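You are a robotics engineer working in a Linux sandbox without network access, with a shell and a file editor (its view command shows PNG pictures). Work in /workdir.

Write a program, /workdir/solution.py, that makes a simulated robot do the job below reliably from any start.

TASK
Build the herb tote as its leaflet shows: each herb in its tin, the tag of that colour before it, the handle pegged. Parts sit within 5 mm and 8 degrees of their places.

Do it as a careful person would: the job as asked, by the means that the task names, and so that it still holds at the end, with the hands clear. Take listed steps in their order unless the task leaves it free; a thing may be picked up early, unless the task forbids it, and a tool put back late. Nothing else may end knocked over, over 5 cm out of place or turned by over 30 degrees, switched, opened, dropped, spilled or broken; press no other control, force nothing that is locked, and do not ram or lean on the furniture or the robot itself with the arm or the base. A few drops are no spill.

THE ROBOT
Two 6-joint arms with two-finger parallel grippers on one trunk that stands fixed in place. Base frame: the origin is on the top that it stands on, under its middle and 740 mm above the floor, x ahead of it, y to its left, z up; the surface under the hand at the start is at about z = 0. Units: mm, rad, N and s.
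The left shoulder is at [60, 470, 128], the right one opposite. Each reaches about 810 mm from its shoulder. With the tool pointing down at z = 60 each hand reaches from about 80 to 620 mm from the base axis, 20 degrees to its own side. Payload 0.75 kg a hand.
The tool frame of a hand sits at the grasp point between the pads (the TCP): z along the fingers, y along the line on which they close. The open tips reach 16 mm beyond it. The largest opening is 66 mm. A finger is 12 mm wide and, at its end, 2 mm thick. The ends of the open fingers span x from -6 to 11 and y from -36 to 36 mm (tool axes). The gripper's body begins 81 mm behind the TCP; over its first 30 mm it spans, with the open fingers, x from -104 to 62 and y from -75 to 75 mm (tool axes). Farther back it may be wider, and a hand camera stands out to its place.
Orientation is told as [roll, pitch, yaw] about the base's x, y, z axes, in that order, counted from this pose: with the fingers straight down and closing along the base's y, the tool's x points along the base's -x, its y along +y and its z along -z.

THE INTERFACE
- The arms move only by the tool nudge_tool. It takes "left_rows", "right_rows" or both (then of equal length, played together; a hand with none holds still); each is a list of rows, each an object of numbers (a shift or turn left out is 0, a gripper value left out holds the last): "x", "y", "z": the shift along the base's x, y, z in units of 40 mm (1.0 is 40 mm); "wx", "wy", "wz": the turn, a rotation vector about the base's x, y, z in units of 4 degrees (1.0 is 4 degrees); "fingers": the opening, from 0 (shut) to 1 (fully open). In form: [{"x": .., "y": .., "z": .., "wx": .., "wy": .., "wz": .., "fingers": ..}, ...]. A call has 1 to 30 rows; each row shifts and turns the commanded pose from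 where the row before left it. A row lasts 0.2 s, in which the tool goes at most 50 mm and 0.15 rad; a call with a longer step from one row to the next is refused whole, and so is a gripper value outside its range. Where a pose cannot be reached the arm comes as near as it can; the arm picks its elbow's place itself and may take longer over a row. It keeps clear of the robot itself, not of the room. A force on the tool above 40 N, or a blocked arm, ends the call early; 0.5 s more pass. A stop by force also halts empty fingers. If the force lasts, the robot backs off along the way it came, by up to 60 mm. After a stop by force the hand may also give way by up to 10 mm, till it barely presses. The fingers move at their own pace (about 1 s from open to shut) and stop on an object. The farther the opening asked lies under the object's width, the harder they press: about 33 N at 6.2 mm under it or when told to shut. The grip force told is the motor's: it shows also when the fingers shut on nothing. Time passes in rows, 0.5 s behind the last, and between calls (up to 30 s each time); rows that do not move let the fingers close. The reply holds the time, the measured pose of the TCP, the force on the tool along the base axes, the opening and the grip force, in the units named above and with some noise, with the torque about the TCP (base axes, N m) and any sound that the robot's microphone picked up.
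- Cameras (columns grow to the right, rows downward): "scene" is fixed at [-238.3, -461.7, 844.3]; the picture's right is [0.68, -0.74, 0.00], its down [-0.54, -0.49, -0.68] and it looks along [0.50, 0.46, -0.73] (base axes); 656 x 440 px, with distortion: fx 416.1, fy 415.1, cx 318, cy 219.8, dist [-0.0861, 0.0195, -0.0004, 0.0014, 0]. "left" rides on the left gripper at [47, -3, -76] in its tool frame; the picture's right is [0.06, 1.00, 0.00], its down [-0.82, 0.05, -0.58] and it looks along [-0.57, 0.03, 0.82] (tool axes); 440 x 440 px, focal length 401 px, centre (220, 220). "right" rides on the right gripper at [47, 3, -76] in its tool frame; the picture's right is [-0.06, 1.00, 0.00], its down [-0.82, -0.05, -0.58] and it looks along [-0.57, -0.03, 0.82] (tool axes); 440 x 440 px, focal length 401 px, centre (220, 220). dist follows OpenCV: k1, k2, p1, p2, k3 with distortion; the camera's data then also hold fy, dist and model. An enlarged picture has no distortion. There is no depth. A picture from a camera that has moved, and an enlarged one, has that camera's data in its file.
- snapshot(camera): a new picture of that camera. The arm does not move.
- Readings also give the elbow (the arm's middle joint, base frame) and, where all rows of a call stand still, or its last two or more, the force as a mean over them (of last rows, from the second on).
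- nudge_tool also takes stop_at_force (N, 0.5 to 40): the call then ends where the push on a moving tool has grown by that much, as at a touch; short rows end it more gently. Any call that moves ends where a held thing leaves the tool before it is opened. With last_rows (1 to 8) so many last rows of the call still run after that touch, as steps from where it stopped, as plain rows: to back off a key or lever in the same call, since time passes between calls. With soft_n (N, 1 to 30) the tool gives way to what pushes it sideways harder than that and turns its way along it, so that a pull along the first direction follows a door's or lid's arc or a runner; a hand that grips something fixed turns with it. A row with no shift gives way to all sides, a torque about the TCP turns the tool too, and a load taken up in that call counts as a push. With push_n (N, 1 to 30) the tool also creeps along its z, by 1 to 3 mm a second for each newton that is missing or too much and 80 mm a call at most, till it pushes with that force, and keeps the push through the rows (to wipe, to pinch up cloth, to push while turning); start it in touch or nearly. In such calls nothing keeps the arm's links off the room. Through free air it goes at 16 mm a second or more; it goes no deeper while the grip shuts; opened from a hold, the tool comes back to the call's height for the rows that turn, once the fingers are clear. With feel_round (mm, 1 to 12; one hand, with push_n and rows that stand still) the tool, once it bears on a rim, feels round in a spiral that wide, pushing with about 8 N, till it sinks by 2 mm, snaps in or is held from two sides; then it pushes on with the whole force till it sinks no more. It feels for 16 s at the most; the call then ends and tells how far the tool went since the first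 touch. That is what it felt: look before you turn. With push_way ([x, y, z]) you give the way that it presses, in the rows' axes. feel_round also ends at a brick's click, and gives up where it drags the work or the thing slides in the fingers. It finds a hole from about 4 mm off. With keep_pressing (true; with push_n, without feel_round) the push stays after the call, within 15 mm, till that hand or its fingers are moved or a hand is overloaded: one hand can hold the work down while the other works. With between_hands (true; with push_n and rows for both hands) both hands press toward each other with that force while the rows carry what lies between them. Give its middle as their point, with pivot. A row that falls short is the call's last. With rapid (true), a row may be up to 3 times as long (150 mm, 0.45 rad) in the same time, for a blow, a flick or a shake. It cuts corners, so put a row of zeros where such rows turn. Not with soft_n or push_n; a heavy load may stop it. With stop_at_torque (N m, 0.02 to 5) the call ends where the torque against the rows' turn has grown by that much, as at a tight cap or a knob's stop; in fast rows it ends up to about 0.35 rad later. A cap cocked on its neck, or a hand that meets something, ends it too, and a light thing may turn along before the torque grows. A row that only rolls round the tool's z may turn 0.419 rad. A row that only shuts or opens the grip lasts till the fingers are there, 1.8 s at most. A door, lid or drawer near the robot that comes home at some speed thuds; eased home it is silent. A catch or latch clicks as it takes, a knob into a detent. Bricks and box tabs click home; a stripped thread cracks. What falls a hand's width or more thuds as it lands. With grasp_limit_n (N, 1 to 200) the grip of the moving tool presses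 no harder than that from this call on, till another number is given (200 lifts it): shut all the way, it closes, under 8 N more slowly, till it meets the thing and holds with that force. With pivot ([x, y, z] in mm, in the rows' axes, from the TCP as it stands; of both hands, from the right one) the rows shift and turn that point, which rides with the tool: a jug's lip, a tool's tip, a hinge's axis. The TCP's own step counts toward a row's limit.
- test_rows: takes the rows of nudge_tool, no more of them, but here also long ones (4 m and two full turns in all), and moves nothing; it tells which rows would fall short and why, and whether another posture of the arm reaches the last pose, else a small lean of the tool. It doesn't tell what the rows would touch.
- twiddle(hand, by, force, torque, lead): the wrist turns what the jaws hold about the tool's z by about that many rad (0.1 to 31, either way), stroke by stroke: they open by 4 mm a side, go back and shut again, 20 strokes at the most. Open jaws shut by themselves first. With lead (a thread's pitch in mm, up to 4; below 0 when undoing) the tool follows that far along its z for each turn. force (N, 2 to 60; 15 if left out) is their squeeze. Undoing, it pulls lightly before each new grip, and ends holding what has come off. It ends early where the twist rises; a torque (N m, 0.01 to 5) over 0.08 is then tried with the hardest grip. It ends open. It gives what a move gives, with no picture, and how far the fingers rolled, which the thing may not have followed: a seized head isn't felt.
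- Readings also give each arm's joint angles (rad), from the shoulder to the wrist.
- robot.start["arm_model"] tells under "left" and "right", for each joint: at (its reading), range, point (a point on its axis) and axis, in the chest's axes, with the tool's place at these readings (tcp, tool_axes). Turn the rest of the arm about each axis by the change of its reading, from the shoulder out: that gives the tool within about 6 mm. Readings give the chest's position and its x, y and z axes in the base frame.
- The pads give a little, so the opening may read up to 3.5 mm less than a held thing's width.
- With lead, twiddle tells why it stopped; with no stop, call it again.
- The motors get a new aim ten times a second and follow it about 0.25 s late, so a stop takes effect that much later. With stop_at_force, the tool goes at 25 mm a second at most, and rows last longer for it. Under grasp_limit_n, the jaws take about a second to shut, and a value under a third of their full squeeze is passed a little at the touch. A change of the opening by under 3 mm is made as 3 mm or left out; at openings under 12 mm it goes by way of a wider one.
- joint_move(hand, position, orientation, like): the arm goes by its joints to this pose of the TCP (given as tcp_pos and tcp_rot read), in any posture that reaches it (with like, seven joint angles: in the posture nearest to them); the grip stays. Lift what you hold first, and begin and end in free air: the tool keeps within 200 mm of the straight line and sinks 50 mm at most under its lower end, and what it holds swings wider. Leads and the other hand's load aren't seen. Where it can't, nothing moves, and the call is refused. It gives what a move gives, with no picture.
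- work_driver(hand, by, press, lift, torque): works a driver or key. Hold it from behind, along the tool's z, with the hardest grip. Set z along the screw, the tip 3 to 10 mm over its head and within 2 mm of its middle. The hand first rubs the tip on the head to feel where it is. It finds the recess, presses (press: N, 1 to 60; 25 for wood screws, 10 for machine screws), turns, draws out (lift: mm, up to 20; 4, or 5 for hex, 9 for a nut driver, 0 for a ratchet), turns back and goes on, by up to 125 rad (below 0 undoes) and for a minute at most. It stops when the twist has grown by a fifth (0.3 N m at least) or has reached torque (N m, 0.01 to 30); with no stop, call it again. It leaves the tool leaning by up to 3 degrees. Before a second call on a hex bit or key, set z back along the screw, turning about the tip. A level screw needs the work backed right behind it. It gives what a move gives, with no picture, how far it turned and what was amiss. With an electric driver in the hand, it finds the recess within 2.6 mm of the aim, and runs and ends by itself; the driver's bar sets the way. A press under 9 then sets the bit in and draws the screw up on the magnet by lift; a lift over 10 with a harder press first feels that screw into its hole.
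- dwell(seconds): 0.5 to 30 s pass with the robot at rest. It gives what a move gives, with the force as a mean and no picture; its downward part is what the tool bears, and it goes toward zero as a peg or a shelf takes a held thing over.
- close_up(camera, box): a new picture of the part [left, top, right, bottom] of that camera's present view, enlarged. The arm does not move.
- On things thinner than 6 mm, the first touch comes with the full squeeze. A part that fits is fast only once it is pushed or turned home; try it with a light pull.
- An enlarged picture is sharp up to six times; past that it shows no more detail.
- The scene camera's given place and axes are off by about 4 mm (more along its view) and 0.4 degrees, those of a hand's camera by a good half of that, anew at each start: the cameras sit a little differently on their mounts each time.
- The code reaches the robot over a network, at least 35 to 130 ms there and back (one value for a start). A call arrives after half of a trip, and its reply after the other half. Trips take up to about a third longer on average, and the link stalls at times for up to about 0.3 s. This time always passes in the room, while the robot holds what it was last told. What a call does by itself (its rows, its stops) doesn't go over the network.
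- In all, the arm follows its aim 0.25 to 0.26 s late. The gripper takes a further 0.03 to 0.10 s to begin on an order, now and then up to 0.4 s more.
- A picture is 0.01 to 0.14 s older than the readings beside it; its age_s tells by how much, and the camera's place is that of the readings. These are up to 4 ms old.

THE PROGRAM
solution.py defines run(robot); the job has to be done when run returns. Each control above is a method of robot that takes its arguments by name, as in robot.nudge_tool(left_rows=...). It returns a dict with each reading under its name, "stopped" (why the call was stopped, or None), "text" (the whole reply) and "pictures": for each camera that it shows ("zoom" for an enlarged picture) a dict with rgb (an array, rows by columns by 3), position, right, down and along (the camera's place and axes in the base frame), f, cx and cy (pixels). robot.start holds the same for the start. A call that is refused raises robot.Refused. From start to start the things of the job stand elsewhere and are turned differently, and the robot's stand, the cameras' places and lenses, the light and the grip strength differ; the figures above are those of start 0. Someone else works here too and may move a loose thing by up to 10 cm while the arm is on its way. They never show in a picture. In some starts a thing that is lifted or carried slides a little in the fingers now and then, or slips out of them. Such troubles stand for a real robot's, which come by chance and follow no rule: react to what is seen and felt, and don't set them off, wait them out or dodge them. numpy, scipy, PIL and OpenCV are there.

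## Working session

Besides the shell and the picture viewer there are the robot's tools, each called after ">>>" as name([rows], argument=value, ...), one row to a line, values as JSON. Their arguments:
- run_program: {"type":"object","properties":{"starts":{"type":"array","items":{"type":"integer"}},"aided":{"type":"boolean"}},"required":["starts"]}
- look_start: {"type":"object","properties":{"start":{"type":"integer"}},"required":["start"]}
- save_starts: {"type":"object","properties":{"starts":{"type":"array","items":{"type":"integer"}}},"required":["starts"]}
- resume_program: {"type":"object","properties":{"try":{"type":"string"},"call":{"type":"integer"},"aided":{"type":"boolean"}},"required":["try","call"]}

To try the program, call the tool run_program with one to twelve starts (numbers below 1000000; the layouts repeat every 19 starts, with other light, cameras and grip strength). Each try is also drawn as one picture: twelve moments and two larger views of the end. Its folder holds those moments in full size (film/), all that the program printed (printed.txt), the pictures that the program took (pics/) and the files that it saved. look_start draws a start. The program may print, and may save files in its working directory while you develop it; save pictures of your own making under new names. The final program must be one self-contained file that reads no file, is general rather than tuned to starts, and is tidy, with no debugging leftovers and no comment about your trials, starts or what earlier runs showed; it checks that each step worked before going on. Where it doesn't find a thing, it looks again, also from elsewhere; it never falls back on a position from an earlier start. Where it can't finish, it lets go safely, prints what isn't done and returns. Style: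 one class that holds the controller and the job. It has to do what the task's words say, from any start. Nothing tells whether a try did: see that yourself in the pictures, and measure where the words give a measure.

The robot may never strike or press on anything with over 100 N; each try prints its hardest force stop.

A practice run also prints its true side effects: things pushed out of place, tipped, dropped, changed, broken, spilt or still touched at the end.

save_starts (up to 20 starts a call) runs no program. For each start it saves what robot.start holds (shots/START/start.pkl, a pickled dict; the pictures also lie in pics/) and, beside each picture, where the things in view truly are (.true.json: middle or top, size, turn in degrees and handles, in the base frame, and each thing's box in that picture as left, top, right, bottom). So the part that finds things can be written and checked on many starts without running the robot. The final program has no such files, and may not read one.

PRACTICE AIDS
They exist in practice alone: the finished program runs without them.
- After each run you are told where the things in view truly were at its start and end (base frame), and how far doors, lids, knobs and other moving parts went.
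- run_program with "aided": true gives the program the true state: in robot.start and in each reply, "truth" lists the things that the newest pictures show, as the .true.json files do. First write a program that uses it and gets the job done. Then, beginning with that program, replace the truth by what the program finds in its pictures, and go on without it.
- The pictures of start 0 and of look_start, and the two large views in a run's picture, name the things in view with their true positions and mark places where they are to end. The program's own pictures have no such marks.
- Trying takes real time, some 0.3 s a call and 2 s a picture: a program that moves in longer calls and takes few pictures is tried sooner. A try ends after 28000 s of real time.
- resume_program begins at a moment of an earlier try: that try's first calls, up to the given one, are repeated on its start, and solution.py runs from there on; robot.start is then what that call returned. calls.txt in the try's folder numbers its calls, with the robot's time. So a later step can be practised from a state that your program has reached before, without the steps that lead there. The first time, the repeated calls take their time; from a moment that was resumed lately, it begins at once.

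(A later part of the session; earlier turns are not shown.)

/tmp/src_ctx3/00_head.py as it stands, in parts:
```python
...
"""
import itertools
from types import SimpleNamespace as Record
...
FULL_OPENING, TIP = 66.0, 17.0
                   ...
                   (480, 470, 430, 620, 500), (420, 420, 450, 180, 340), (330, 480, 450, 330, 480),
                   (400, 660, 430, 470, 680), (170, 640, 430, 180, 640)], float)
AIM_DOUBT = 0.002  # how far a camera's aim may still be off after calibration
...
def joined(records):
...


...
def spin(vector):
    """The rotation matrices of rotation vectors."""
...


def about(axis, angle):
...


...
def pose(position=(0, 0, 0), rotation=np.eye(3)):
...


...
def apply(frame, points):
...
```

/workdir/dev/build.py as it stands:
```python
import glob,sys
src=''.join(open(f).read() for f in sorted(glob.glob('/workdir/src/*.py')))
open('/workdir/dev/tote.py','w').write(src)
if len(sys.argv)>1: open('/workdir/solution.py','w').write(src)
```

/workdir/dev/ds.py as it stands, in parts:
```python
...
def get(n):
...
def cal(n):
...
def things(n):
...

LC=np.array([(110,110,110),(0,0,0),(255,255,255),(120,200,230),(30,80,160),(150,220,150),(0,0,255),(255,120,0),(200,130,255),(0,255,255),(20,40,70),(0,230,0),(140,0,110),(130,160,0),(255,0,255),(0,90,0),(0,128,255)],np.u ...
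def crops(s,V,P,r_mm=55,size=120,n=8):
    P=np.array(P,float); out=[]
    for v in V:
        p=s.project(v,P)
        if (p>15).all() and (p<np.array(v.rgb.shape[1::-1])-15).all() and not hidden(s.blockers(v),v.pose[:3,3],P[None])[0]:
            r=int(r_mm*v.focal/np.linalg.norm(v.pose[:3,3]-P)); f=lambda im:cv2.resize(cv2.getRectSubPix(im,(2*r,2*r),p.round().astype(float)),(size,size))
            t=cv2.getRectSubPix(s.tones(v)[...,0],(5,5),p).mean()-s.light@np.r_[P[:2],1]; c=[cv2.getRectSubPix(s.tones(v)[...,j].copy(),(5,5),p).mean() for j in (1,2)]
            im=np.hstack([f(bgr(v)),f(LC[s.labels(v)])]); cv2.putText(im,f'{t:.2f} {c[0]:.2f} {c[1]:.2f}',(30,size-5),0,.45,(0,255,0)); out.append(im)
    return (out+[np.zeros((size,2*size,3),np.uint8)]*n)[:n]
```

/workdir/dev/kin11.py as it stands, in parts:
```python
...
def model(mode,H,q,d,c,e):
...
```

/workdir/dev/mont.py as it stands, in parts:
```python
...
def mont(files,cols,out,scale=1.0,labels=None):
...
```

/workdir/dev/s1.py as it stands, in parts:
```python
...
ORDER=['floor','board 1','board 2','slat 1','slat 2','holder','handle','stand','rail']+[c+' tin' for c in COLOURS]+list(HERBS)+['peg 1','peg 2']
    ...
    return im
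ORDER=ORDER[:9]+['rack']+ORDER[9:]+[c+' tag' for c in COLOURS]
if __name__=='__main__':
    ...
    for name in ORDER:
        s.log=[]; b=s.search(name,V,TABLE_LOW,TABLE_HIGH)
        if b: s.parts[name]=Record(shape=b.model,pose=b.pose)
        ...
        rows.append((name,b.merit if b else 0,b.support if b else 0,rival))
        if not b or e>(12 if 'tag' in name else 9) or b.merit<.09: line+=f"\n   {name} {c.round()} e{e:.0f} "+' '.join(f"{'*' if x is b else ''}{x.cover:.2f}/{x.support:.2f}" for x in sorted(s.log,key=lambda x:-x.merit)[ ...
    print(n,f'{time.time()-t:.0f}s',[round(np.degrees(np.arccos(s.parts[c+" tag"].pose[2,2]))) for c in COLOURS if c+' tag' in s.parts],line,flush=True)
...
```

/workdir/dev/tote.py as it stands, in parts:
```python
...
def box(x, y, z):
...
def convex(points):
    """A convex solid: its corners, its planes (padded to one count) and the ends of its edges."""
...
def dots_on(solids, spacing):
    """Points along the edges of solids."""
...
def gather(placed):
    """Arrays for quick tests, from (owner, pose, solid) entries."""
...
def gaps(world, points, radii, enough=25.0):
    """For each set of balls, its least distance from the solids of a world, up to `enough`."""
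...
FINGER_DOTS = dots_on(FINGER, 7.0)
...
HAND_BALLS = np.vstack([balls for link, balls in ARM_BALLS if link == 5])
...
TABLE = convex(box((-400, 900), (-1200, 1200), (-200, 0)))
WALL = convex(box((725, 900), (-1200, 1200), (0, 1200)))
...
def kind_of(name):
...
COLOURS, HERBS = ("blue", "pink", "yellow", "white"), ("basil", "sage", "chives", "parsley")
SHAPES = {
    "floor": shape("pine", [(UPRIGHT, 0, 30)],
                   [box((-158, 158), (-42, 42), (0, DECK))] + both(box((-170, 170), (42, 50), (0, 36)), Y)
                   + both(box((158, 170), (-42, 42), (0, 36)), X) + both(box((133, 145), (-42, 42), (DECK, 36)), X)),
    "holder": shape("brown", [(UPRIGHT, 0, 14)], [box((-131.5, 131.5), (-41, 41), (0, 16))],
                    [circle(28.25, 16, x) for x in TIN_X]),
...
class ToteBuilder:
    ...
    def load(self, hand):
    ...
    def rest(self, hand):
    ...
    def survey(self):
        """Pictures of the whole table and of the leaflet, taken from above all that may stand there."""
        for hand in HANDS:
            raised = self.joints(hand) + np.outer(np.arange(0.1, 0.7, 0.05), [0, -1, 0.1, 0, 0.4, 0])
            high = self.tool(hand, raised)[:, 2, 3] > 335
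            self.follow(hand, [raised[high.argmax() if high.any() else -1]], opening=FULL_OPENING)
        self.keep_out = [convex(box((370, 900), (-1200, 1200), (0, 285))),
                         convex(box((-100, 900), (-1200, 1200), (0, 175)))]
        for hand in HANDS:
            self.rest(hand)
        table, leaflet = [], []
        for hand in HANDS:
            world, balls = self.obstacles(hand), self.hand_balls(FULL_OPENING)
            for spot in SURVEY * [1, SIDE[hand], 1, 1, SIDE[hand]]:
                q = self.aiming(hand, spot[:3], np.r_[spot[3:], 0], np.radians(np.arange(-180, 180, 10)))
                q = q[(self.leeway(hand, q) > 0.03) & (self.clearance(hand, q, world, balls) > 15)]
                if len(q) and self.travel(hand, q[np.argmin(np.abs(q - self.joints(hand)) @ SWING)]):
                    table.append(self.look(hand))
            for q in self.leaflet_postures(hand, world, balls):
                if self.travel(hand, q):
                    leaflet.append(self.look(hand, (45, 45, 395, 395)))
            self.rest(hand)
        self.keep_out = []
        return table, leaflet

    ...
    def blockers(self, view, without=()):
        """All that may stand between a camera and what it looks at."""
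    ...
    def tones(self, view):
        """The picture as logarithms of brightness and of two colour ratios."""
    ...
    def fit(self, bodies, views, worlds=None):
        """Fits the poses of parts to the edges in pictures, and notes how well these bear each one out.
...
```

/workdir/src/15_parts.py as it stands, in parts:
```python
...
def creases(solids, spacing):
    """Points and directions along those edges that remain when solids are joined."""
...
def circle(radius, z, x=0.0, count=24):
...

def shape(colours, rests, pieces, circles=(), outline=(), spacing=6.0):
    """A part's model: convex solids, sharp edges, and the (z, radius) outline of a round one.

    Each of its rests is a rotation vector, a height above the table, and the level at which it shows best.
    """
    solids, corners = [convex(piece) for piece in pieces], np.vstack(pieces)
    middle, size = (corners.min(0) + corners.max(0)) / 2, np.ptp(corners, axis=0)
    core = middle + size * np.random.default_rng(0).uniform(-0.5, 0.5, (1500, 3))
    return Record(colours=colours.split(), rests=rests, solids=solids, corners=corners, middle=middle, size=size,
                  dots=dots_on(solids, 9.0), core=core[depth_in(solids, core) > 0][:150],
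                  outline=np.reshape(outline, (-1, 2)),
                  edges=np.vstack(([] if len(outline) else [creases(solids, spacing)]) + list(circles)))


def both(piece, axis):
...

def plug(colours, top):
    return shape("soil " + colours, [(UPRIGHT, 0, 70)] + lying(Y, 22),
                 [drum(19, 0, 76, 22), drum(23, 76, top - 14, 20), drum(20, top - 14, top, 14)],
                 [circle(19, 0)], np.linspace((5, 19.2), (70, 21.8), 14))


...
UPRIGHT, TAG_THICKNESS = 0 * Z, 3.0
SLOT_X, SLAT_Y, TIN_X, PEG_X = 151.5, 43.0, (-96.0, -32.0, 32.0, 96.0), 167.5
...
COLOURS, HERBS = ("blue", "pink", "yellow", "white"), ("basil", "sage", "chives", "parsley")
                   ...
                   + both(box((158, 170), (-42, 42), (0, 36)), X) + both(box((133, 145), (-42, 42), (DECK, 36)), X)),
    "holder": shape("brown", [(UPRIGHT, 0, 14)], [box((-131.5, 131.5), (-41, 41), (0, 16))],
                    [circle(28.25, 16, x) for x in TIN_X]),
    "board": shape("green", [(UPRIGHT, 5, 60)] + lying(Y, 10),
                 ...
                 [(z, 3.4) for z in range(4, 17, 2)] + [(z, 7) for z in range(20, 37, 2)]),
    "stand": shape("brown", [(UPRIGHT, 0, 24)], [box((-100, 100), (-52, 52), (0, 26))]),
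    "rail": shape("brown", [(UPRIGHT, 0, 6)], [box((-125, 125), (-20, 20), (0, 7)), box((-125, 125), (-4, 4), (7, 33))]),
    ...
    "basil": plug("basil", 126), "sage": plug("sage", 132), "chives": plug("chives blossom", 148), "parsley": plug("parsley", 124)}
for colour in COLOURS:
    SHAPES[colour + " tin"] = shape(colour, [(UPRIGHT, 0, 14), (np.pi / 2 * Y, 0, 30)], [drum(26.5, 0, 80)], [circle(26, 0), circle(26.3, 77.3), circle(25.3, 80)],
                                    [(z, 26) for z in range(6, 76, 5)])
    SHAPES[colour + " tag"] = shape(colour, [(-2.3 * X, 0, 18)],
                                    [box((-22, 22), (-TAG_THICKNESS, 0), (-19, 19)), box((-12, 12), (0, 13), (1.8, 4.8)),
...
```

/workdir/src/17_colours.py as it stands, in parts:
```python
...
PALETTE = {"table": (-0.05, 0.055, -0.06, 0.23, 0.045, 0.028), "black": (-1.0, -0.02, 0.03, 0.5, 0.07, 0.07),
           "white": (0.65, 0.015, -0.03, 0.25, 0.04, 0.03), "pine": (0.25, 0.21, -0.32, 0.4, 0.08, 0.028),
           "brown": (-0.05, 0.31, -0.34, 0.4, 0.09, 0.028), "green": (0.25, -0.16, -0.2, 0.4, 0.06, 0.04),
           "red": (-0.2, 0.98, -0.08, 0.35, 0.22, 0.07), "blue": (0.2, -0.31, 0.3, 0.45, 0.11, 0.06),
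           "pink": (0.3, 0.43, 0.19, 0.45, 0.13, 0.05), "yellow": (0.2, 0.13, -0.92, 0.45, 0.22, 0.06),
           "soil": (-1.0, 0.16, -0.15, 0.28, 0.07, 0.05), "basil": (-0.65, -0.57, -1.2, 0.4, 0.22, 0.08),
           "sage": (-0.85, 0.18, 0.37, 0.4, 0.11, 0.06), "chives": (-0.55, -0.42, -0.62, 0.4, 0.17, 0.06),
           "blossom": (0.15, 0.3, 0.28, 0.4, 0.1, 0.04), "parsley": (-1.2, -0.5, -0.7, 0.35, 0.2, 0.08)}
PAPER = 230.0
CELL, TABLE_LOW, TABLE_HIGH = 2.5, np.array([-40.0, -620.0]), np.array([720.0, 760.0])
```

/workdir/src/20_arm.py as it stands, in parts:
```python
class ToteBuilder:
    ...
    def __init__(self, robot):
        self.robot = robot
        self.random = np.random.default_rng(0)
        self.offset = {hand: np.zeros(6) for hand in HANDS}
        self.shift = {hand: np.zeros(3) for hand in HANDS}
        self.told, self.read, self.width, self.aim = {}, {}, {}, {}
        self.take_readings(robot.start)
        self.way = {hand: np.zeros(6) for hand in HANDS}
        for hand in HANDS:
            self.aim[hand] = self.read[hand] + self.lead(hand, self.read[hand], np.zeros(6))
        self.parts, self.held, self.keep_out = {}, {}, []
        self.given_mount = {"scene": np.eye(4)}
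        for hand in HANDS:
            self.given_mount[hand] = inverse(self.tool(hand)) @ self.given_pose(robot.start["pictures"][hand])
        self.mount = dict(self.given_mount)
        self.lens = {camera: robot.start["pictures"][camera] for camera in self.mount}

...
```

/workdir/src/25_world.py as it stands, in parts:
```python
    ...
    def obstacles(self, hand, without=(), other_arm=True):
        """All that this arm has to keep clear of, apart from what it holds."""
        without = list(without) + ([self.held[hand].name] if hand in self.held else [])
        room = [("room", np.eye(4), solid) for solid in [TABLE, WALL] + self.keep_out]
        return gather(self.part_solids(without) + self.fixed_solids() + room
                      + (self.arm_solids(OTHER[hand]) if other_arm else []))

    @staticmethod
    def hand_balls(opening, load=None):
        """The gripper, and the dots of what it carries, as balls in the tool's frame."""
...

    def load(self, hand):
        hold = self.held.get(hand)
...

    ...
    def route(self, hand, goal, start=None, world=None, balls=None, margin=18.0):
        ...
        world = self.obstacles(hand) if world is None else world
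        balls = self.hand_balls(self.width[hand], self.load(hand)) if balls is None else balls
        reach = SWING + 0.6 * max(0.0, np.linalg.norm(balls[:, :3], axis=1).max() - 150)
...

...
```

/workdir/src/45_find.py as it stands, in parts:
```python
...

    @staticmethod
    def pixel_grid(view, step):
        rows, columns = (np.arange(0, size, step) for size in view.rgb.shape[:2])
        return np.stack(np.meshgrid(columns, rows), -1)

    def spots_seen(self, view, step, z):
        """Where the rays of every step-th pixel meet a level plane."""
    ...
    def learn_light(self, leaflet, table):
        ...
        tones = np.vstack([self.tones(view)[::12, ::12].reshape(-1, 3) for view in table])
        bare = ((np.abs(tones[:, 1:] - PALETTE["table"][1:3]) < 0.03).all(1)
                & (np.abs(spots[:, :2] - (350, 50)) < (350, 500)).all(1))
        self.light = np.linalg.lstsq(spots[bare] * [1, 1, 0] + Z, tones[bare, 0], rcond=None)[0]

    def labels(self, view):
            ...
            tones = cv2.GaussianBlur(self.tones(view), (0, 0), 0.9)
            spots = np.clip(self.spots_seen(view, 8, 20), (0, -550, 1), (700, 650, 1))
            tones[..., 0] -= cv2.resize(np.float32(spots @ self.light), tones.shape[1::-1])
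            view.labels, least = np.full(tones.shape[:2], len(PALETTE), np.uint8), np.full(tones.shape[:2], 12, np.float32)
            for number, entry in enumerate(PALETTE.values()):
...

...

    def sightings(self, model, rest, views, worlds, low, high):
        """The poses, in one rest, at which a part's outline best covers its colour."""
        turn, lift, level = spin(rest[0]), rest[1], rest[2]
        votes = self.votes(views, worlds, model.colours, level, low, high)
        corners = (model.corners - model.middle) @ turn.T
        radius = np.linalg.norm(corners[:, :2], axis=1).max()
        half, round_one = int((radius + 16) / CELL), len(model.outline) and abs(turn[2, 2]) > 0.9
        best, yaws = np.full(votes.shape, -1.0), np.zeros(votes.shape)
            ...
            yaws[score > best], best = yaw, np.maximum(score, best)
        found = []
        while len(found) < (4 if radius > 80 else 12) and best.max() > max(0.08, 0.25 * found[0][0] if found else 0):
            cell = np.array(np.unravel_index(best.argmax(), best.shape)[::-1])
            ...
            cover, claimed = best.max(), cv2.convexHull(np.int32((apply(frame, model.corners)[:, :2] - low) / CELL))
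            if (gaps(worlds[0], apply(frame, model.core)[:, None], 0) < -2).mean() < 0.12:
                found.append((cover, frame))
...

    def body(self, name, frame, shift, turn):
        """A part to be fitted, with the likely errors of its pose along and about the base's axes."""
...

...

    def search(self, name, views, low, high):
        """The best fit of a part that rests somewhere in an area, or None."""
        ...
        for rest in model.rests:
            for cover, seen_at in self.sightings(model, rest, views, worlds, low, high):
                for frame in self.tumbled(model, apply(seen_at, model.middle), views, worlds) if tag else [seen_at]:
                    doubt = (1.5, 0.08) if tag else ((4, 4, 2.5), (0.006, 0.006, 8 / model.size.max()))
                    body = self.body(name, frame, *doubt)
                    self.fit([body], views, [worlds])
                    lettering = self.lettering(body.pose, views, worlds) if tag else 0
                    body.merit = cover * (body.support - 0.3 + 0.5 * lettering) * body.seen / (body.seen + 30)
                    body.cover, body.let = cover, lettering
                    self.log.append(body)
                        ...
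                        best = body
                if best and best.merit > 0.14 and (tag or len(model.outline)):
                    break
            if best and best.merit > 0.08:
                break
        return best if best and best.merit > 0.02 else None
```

View /workdir/view/a.png

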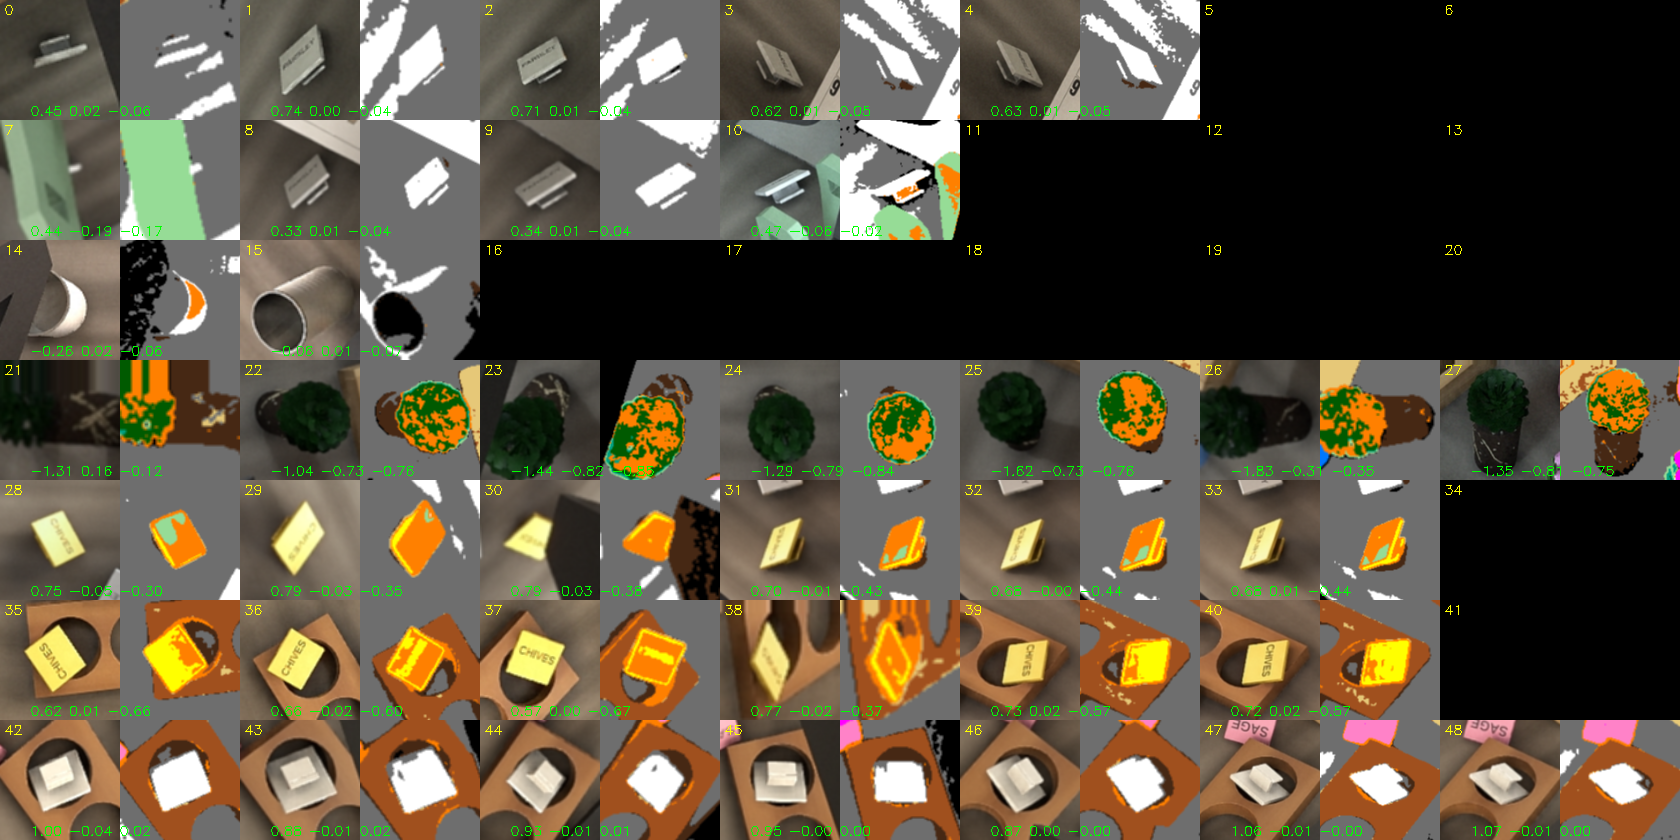

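```bash
cd /workdir; python3 - <<'E'
p='/workdir/src/15_parts.py'; s=open(p).read()
s=s.replace("def shape(colours, rests, pieces, circles=(), outline=(), spacing=6.0):","def shape(colours, rests, pieces, circles=(), outline=(), spacing=6.0, block=False):")
s=s.replace("""    core = middle""","""    edged = [convex(corners)] if block else solids
    core = middle""")
s=s.replace("[creases(solids, spacing)]","[creases(edged, spacing)]").replace("dots=dots_on(solids, 9.0)","dots=dots_on(edged, 9.0)")
s=s.replace("""[box((-131.5, 131.5), (-41, 41), (0, 16))],
                    [circle(28.25, 16, x) for x in TIN_X]),""","""both(box((-131.5, 131.5), (28, 41), (0, 16)), Y)
                    + [piece for x in range(-128, 129, 64) for piece in web(x)],
                    [circle(28.25, 16, x) for x in TIN_X], block=True),""")
s=s.replace('''def plug(''','''def web(x):
    """The holder's wood between two holes."""
    wedge = np.vstack([box((x - half, x + half), (y,), (0, 16)) for half, y in ((3.75, 9), (22, 28))])
    return [np.clip(piece, -131.5, 131.5) for piece in both(wedge, Y) + [box((x - 3.75, x + 3.75), (-9, 9), (0, 16))]]


def plug(''')
s=s.replace('''for colour in COLOURS:
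''','''for colour in COLOURS:
    shades = "yellow lemon" if colour == "yellow" else colour
''').replace('= shape(colour, [(UPRIGHT, 0, 14)','= shape(shades, [(UPRIGHT, 0, 14)').replace('= shape(colour, [(-2.3','= shape(shades, [(-2.3')
open(p,'w').write(s)
p='/workdir/src/17_colours.py'; s=open(p).read()
s=s.replace('"parsley": (-1.2, -0.5, -0.7, 0.35, 0.2, 0.08)}','"parsley": (-1.25, -0.62, -0.74, 0.35, 0.22, 0.1),\n           "lemon": (0.75, -0.01, -0.5, 0.22, 0.14, 0.04)}')
open(p,'w').write(s)
p='/workdir/src/00_head.py'; s=open(p).read()
s=s.replace("(400, 660, 430, 470, 680), (170, 640, 430, 180, 640)]","(400, 660, 430, 470, 680), (170, 640, 430, 180, 640), (290, 230, 400, 70, 300)]")
open(p,'w').write(s)
p='/workdir/src/45_find.py'; s=open(p).read()
s=s.replace('''        bare = ((np.abs(tones[:, 1:] - PALETTE["table"][1:3]) < 0.03).all(1)
                & (np.abs(spots[:, :2] - (350, 50)) < (350, 500)).all(1))
        self.light = np.linalg.lstsq(spots[bare] * [1, 1, 0] + Z, tones[bare, 0], rcond=None)[0]
''','''        bare = ((np.abs(tones[:, 1:] - PALETTE["table"][1:3]) < 0.04).all(1)
                & ((spots[:, :2] > TABLE_LOW) & (spots[:, :2] < TABLE_HIGH)).all(1))
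        cells, shade = ((spots[bare, :2] - TABLE_LOW) // LIGHT_CELL).astype(int).T, tones[bare, 0]
        self.light = np.full(cells.max(1) + 1, np.median(shade))
        for blur, leeway in ((12, 0.6), (7, 0.3), (3.5, 0.2), (2.5, 0.2)):
            miss, sums = shade - self.light[tuple(cells)], np.zeros(self.light.shape + (2,))
            np.add.at(sums, tuple(cells), np.c_[miss, np.ones(len(miss))] * np.exp(-0.5 * (miss[:, None] / leeway) ** 2))
            sums = cv2.GaussianBlur(sums, (0, 0), blur)
            self.light += sums[..., 0] / (sums[..., 1] + 0.5)
''')
s=s.replace('''            spots = np.clip(self.spots_seen(view, 8, 20), (0, -550, 1), (700, 650, 1))
            tones[..., 0] -= cv2.resize(np.float32(spots @ self.light), tones.shape[1::-1])
''','''            cells = np.float32((self.spots_seen(view, 8, 10)[..., :2] - TABLE_LOW) / LIGHT_CELL - 0.5)
            light = cv2.remap(self.light.T, cells, None, cv2.INTER_LINEAR, borderMode=cv2.BORDER_REPLICATE)
            tones[..., 0] -= cv2.resize(light, tones.shape[1::-1])
''').replace("tones.shape[:2], 12, np.float32","tones.shape[:2], 15, np.float32")
s=s.replace('''    def sightings(self, model, rest, views, worlds, low, high):
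        """The poses, in one rest, at which a part's outline best covers its colour."""
        turn, lift, level = spin(rest[0]), rest[1], rest[2]
        votes = self.votes(views, worlds, model.colours, level, low, high)
        corners = (model.corners - model.middle) @ turn.T
        radius = np.linalg.norm(corners[:, :2], axis=1).max()
''','''    def sightings(self, model, rest, views, worlds, area):
        """The poses, in one rest and with the middle in an area, at which a part's outline best covers its colour."""
        turn, lift, level = spin(rest[0]), rest[1], rest[2]
        corners = (model.corners - model.middle) @ turn.T
        radius = np.linalg.norm(corners[:, :2], axis=1).max()
        low, high = np.maximum(area[0] - radius - 16, TABLE_LOW - 40), np.minimum(area[1] + radius + 16, TABLE_HIGH + 40)
        votes = self.votes(views, worlds, model.colours, level, low, high)
''')
s=s.replace('''        found = []
        while''','''        spots, found = low + CELL * np.stack(np.indices(votes.shape)[::-1], -1), []
        best[((spots < area[0]) | (spots > area[1])).any(-1)] = -1
        while''')
s=s.replace("if (gaps(worlds[0], apply(frame, model.core)[:, None], 0) < -2).mean() < 0.12:","if self.overlap(model, frame, worlds[0]) < 0.45:")
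s=s.replace('''    def body(self''','''    @staticmethod
    def overlap(model, frame, world):
        """The share of a part that would lie inside other things."""
        return (gaps(world, apply(frame, model.core)[:, None], 0) < -0.5).mean()

    def body(self''')
s=s.replace("def search(self, name, views, low, high):","def search(self, name, views, area=(TABLE_LOW, TABLE_HIGH)):").replace("self.sightings(model, rest, views, worlds, low, high)","self.sightings(model, rest, views, worlds, area)")
s=s.replace("""                    doubt = (1.5, 0.08) if tag else ((4, 4, 2.5), (0.006, 0.006, 8 / model.size.max()))
                    body = self.body(name, frame, *doubt)
""","""                    doubt = (1.5, 0.08) if tag else ((4, 4, 2.5), (0.006, 0.006, 8 / model.size.max()))
                    body = self.body(name, frame, *doubt)
                    if model.size[0] > 150:
                        body.doubt[:3, :3] += 9 * np.outer(frame[:3, 0], frame[:3, 0])
""")
s=s.replace("""                    body.cover, body.let""","""                    body.merit -= max(0, self.overlap(model, body.pose, worlds[0]) - 0.12)
                    body.cover, body.let""")
open(p,'w').write(s)
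p='/workdir/src/17_colours.py'; s=open(p).read()
s=s.replace("CELL, TABLE_LOW, TABLE_HIGH = 2.5, ","CELL, LIGHT_CELL = 2.5, 20.0\nTABLE_LOW, TABLE_HIGH = ")
open(p,'w').write(s)
p='/workdir/dev/s1.py'; s=open(p).read()
s=s.replace("b=s.search(name,V,TABLE_LOW,TABLE_HIGH)","by={'stand':'board','rack':'slat'}.get(name); m=by and (s.parts[by+' 1'].pose[:2,3]+s.parts[by+' 2'].pose[:2,3])/2; b=s.search(name,V,(m-50,m+50)) if by else s.search(name,V)")
s=s.replace("ORDER=ORDER[:9]+['rack']+ORDER[9:]","ORDER=ORDER[:8]+['rack']+ORDER[8:]").replace("e>(12 if 'tag' in name else 9)","e>12")
open(p,'w').write(s)
p='/workdir/dev/ds.py'; s=open(p).read()
s=s.replace("-s.light@np.r_[P[:2],1]","-s.light[tuple(((P[:2]-TABLE_LOW)//20).astype(int))]").replace("(0,90,0),(0,128,255)]","(0,90,0),(120,255,255),(0,128,255)]")
open(p,'w').write(s)
E
python3 dev/build.py; cd dev; export OMP_NUM_THREADS=1; python3 s1.py 0 > /tmp/a.txt 2>&1 & python3 s1.py 1 > /tmp/b.txt 2>&1; wait; cat /tmp/a.txt /tmp/b.txt | tail -70
```

```text
5 32s [90, 83, 129, 131] 
22 30s [131, 89, 131, 132] 
27 33s [132, 90, 128, 30] 
   pink tag [584. 381.  -4.] e13 *0.58/0.53 0.58/0.56 0.58/0.43
29 32s [75, 132, 128, 133] 
31 29s [130, 129, 90, 130] 
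33 33s [90, 150, 130, 49] 
35 28s [130, 128, 29, 65] 
37 29s [131, 90, 78, 31] 
   board 2 [466. 409. 111.] e64 *0.46/0.62 0.32/0.28 0.35/0.27
39 29s [90, 132, 92, 129] 
21 32s [129, 130, 131, 91] 
   stand [0. 0. 0.] e-1 0.09/0.19 0.15/0.16 0.32/0.20
23 30s [131, 31, 129, 131] 
28 32s [131, 131, 89, 132] 
   floor [264. 154.  17.] e24 *0.72/0.58 0.37/0.36 0.40/0.20
   handle [511. 152.  25.] e19 *0.60/0.47 0.43/0.34 0.43/0.31
30 31s [132, 131, 90, 130] 
   peg 2 [481. 533.  22.] e54 *0.81/0.73
32 29s [130, 131, 131, 131] 
34 29s [23, 132, 90, 56] 
36 28s [131, 131, 66, 131] 
38 36s [151, 132, 131, 90] 
   white tin [0. 0. 0.] e-1 0.49/0.27 0.39/0.22 0.35/0.19
44 28s [130, 87, 5, 130] 
```

```bash
cd /workdir/dev; cat >> ds.py <<'E'
def full(n):
    s,table,leaf,scene=cal(n); s.log=[]
    s.parts={k:Record(shape=SHAPES[kind_of(k)],pose=P) for k,P in pickle.load(open(f'/workdir/dev/cache/parts{n}.pkl','rb')).items()}
    return s,table+scene
E
cat > t.py <<'E'
from ds import *
ims=[]
s,V=full(28); s.parts={}
W=[s.blockers(v) for v in V]; ims.append(s.votes(V,W,['pine'],30,np.array([100,-100.]),np.array([600,500.])))
b=s.search('floor',V); print([(x.pose[:3,3],x.support) for x in s.log],s.sightings(SHAPES['floor'],SHAPES['floor'].rests[0],V,W,(TABLE_LOW,TABLE_HIGH))[0])
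T=[t for t in things(28) if t['kind']=='floor'][0]; b=s.body('floor',T['pose'],2,.005); s.fit([b],V); print(b.pose[:3,3],b.support)
s,V=full(21); W=[s.blockers(v) for v in V];  ims.append(s.votes(V,W,['brown'],24,np.array([200,0.]),np.array([700,600.]))); ims.append(s.votes(V,W,['brown','pine'],24,np.array([200,0.]),np.array([700,600.])))
print(s.parts['board 1'].pose[:3,3],s.parts['board 2'].pose[:3,3])
mont([cv2.cvtColor((i*255).astype(np.uint8),cv2.COLOR_GRAY2BGR) for i in ims],3,'../view/a.png',1.5)
E
OMP_NUM_THREADS=1 python3 t.py
```

```text
[(array([263.84, 153.98,  -0.57]), np.float64(0.5751086334091148)), (array([430.34, 193.07,   0.67]), np.float64(0.2034964371111557)), (array([265.51, 331.16,  -0.73]), np.float64(0.3638553704302902)), (array([175.08, 749.18,   2.58]), np.float64(0.1508089874423493))] (np.float64(0.7244147658348083), array([[  0. ,  -1. ,   0. , 262.5],
       [  1. ,   0. ,   0. , 152.5],
       [  0. ,   0. ,   1. ,   0. ],
       [  0. ,   0. ,   0. ,   1. ]]))
[264.05 178.69  -0.5 ] 0.7334488968335766
[471.96 344.28   7.14] [472.01 409.07   6.98]
```

View /workdir/view/a.png

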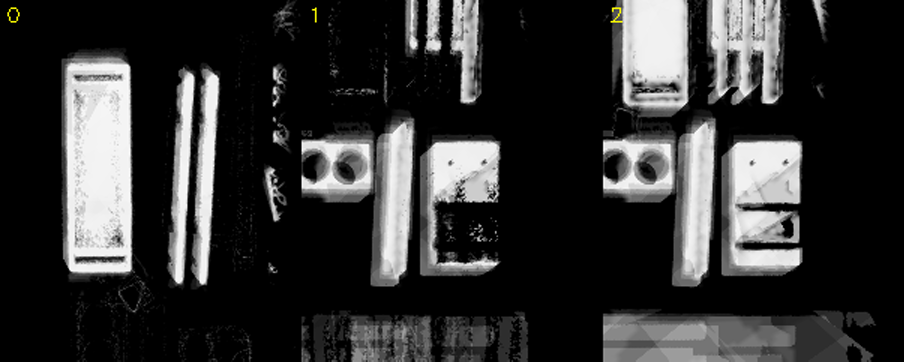

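```bash
cd /workdir; python3 - <<'E'
p='/workdir/src/45_find.py'; s=open(p).read()
s=s.replace('''        half, round_one''','''        votes = cv2.morphologyEx(votes, cv2.MORPH_CLOSE, np.ones((int(np.ptp(corners, axis=0)[:2].min() / 24) * 2 + 1,) * 2))
        half, round_one''')
s=s.replace('''                if best and best.merit > 0.14 and (tag or len(model.outline)):
                    break
            if best and best.merit > 0.08:
                break
''','''                if best and best.merit > 0.15 and best.support > 0.6:
                    return best
            if best and best.merit > 0.11:
                break
''')
s=s.replace("""                    body.merit -= max(0, self.overlap(model, body.pose, worlds[0]) - 0.12)
""","""                    body.merit -= (max(0, self.overlap(model, body.pose, worlds[0]) - 0.12)
                                   + 0.02 * max(0, -5 - apply(body.pose, model.corners)[:, 2].min()))
""")
s=s.replace("""                if best and best.merit > 0.15 and best.support > 0.6:""","""                if best and best.merit > 0.15 and best.support > 0.6 and kind_of(name) == name:""")
open(p,'w').write(s)
p='/workdir/src/15_parts.py'; s=open(p).read()
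s=s.replace('"stand": shape("brown"','"stand": shape("brown pine"')
open(p,'w').write(s)
E
sed -i 's/ and kind_of(name) == name:/:/' src/45_find.py
python3 dev/build.py; cd dev; export OMP_NUM_THREADS=1; python3 s1.py 0 > /tmp/a.txt 2>&1 & python3 s1.py 1 > /tmp/b.txt 2>&1; wait; cat /tmp/a.txt /tmp/b.txt | tail -70; python3 - <<'E'
import pickle,glob,numpy as np
R={}
for f in glob.glob('/tmp/rows*.pkl'):
    for name,m,s,r in pickle.load(open(f,'rb')): R.setdefault(name,[]).append((m,s))
print('; '.join(f"{k} {np.sort(np.array(v)[:,0])[0]:.2f} {np.sort(np.array(v)[:,1])[[0,1,9]].round(2)}" for k,v in R.items()))
E
```

```text
5 27s [90, 83, 129, 131] 
22 23s [131, 89, 131, 132] 
27 27s [132, 132, 128, 30] 
   pink tag [585. 381.   7.] e6 *0.17/0.65 0.17/0.54 0.17/0.62
29 29s [76, 132, 128, 134] 
31 27s [129, 129, 90, 130] 
33 30s [90, 30, 130, 131] 
35 27s [130, 130, 29, 66] 
37 26s [131, 90, 78, 31] 
   board 2 [466. 409. 111.] e64 *0.46/0.62 0.32/0.28 0.25/0.27
39 23s [94, 132, 92, 129] 
21 27s [129, 130, 131, 91] 
23 27s [131, 31, 130, 131] 
28 23s [131, 131, 90, 132] 
30 29s [132, 131, 89, 130] 
   peg 2 [481. 533.  22.] e54 *0.81/0.73
32 25s [130, 131, 131, 49] 
34 23s [23, 132, 90, 56] 
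36 23s [131, 131, 65, 130] 
38 30s [151, 132, 131, 90] 
   white tin [0. 0. 0.] e-1 0.49/0.26 0.34/0.22 0.73/0.24
44 25s [130, 87, 4, 130] 
floor 0.25 [0.67 0.69 0.73]; board 1 0.10 [0.54 0.55 0.59]; board 2 0.09 [0.51 0.55 0.59]; slat 1 0.24 [0.65 0.65 0.71]; slat 2 0.19 [0.64 0.64 0.77]; holder 0.14 [0.67 0.69 0.75]; handle 0.21 [0.56 0.71 0.77]; stand 0.20 [0.66 0.67 0.69]; rack 0.15 [0.57 0.58 0.62]; rail 0.20 [0.59 0.59 0.64]; blue tin 0.15 [0.64 0.65 0.69]; pink tin 0.13 [0.59 0.62 0.7 ]; yellow tin 0.12 [0.63 0.65 0.73]; white tin 0.00 [0.   0.57 0.7 ]; basil 0.17 [0.68 0.69 0.76]; sage 0.16 [0.69 0.69 0.79]; chives 0.14 [0.62 0.67 0.78]; parsley 0.11 [0.52 0.64 0.73]; peg 1 0.24 [0.62 0.62 0.69]; peg 2 0.22 [0.61 0.65 0.7 ]; blue tag 0.10 [0.58 0.64 0.74]; pink tag 0.07 [0.65 0.68 0.74]; yellow tag 0.16 [0.6  0.68 0.75]; white tag 0.12 [0.63 0.63 0.74]
```

```bash
cd /workdir
cat > src/18_grasps.py <<'E'


# -------------------------------------------------------------------- the ways to hold a part

def pinch(points, axis, width, bite, cost=0.0, round_one=False):
    """Tool poses, in a part's frame, that close along an axis on these points, the tips `bite` beyond them."""
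    side = np.cross(axis, Z if axis[2] == 0 else X)
    turns = about(axis, np.radians(np.arange(0, 360, 15 if round_one else 10))) @ np.c_[side, axis, np.cross(side, axis)]
    turns = about(Z, np.radians(np.arange(0, 360, 15)))[:, None] @ turns if round_one else [turns, turns * [-1, -1, 1]]
    tools = np.vstack([pose(point, np.reshape(turns, (-1, 3, 3))) @ pose((-2.5, 0, bite - TIP)) for point in points])
    return Record(tool=tools, width=np.full(len(tools), float(width)), cost=np.full(len(tools), cost))


def hand_balls(opening, load=None):
    """The gripper, and the dots of what it carries, as balls in the tool's frame."""
    fingers = FINGER_DOTS + opening / 2 * Y
    dots = np.vstack([fingers, fingers * [1, -1, 1]] + ([] if load is None else [load]))
    return np.vstack([np.c_[dots, np.zeros(len(dots))], HAND_BALLS + [0, 0, 0, 2]])


def hand_gaps(world, tools, openings, enough=12.0):
    """The least distance of the gripper from a world, for each tool pose with its opening."""
    result = np.zeros(len(tools))
    for opening in np.unique(openings):
        balls, chosen = hand_balls(min(opening, FULL_OPENING)), openings == opening
        result[chosen] = gaps(world, apply(tools[chosen], balls[:, :3]), balls[:, 3], enough)
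    return result


def chosen_rows(record, rows):
    return Record(**{key: value[rows] for key, value in vars(record).items()})


@functools.cache
def grasps_of(kind):
    """All grasps of a part that the gripper can take without touching it elsewhere."""
    grasps = joined(PINCHES[kind.split()[-1]])
    itself = gather([(None, np.eye(4), solid) for solid in SHAPES[kind].solids])
    for back, wider, least in ((0, 1, -1), (0, 10, 1.5), (3, 10, 1.5), (8, 10, 1.5), (20, 10, 1.5), (STANDOFF, 66, 4)):
        grasps = chosen_rows(grasps, hand_gaps(itself, grasps.tool @ pose(-back * Z), grasps.width + wider, 5) > least)
    return grasps


STANDOFF = 55.0
PINCHES = {
    "holder": [pinch([8 * Z], X, 8.8, 5), pinch([(x, 0, 8) for x in (-64, 64)], X, 8.8, 5, 3)],
    "board": [pinch([211 * Z], X, 12, 7, 0.5), pinch([165 * Z], X, 12, 12), pinch([120 * Z], X, 12, 8, 0.5),
              pinch([202 * Z], Y, 42, 9, 1)],
    "tin": [pinch([68 * Z, 50 * Z], Y, 52, 9, round_one=True), pinch([25 * Z], Y, 52, 9, 1, True)],
    "slat": [pinch([28 * Z], Y, 8, 6), pinch([(x, 0, 28) for x in (-64, 64)], Y, 8, 6, 3)],
    "handle": [pinch([(x, 0, 0)], axis, width, 6, abs(x) / 30) for x in (-70, -35, 0, 35, 70)
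               for axis, width in ((Y, 18), (Z, 14))],
    "peg": [pinch([33 * Z], Y, 14, 6, round_one=True), pinch([24 * Z], Y, 14, 6, 1, True),
            pinch([9 * Z], Y, 6.7, 5, 2, True)],
    "tag": [pinch([(0, -1.5, z) for z in (-12, 0, 12)], X, 44, 6), pinch([(0, -1.5, 13.5), (0, -1.5, -14)], Y, 3, 4.5, 1),
            pinch([(x, -1.5, z) for x in (-17, 17) for z in (-8, 11)], Y, 3, 4, 2),
            pinch([(x, -1.5, 0) for x in (-13, 0, 13)], Z, 38, 6, 0.5), pinch([(0, 11, -2)], X, 24, 5, 1)]}
PINCHES.update(dict.fromkeys(HERBS, [pinch([67 * Z], Y, 43.5, 7, round_one=True), pinch([56 * Z], Y, 43, 8, 0.5, True),
                                     pinch([28 * Z], Y, 41, 8, 1, True)]))
E
python3 - <<'E'
p='/workdir/src/25_world.py'; s=open(p).read()
i=s.index("    @staticmethod\n    def hand_balls"); j=s.index("    def load(")
s=s[:i]+s[j:]
s=s.replace("self.hand_balls","hand_balls")
s=s.replace("for solid in [TABLE, WALL] + self.keep_out]","for solid in [TABLE, WALL] + self.room]")
open(p,'w').write(s)
for f in ('30_camera','35_survey'):
    p=f'/workdir/src/{f}.py'; s=open(p).read(); s=s.replace("self.hand_balls","hand_balls").replace("self.keep_out = []","self.room = []").replace("self.keep_out = [convex(box((370, 900), (-1200, 1200), (0, 285))),\n                         convex","self.room = [convex(box((370, 900), (-1200, 1200), (0, 285))),\n                     convex"); open(p,'w').write(s)
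p='/workdir/src/20_arm.py'; s=open(p).read(); s=s.replace("self.keep_out","self.room"); open(p,'w').write(s)
p='/workdir/src/00_head.py'; s=open(p).read(); s=s.replace("import itertools","import functools\nimport itertools"); open(p,'w').write(s)
E
python3 dev/build.py; cd dev; cat > t.py <<'E'
from ds import *
print(len(FINGER_DOTS),len(HAND_BALLS))
for k in ('holder','board','blue tin','slat','handle','peg','blue tag','basil','chives'):
    t=time.time(); g=grasps_of(k); a=joined(PINCHES[k.split()[-1]]); print(k,len(a.tool),len(g.tool),np.unique(np.c_[g.width,g.cost],axis=0,return_counts=True)[1],round(time.time()-t,2))
E
OMP_NUM_THREADS=1 python3 t.py
```

```text
127 53
holder 216 48 [16 32] 0.02
board 288 168 [44 72 52] 0.02
blue tin 1728 1600 [1024  576] 0.13
slat 216 94 [28 66] 0.01
handle 720 344 [32 64 76 32 64 76] 0.01
peg 1728 1524 [372 576 576] 0.1
blue tag 936 625 [ 40 120  33 216 216] 0.04
basil 1728 1392 [432 504 456] 0.14
chives 1728 1176 [408 432 336] 0.12
```

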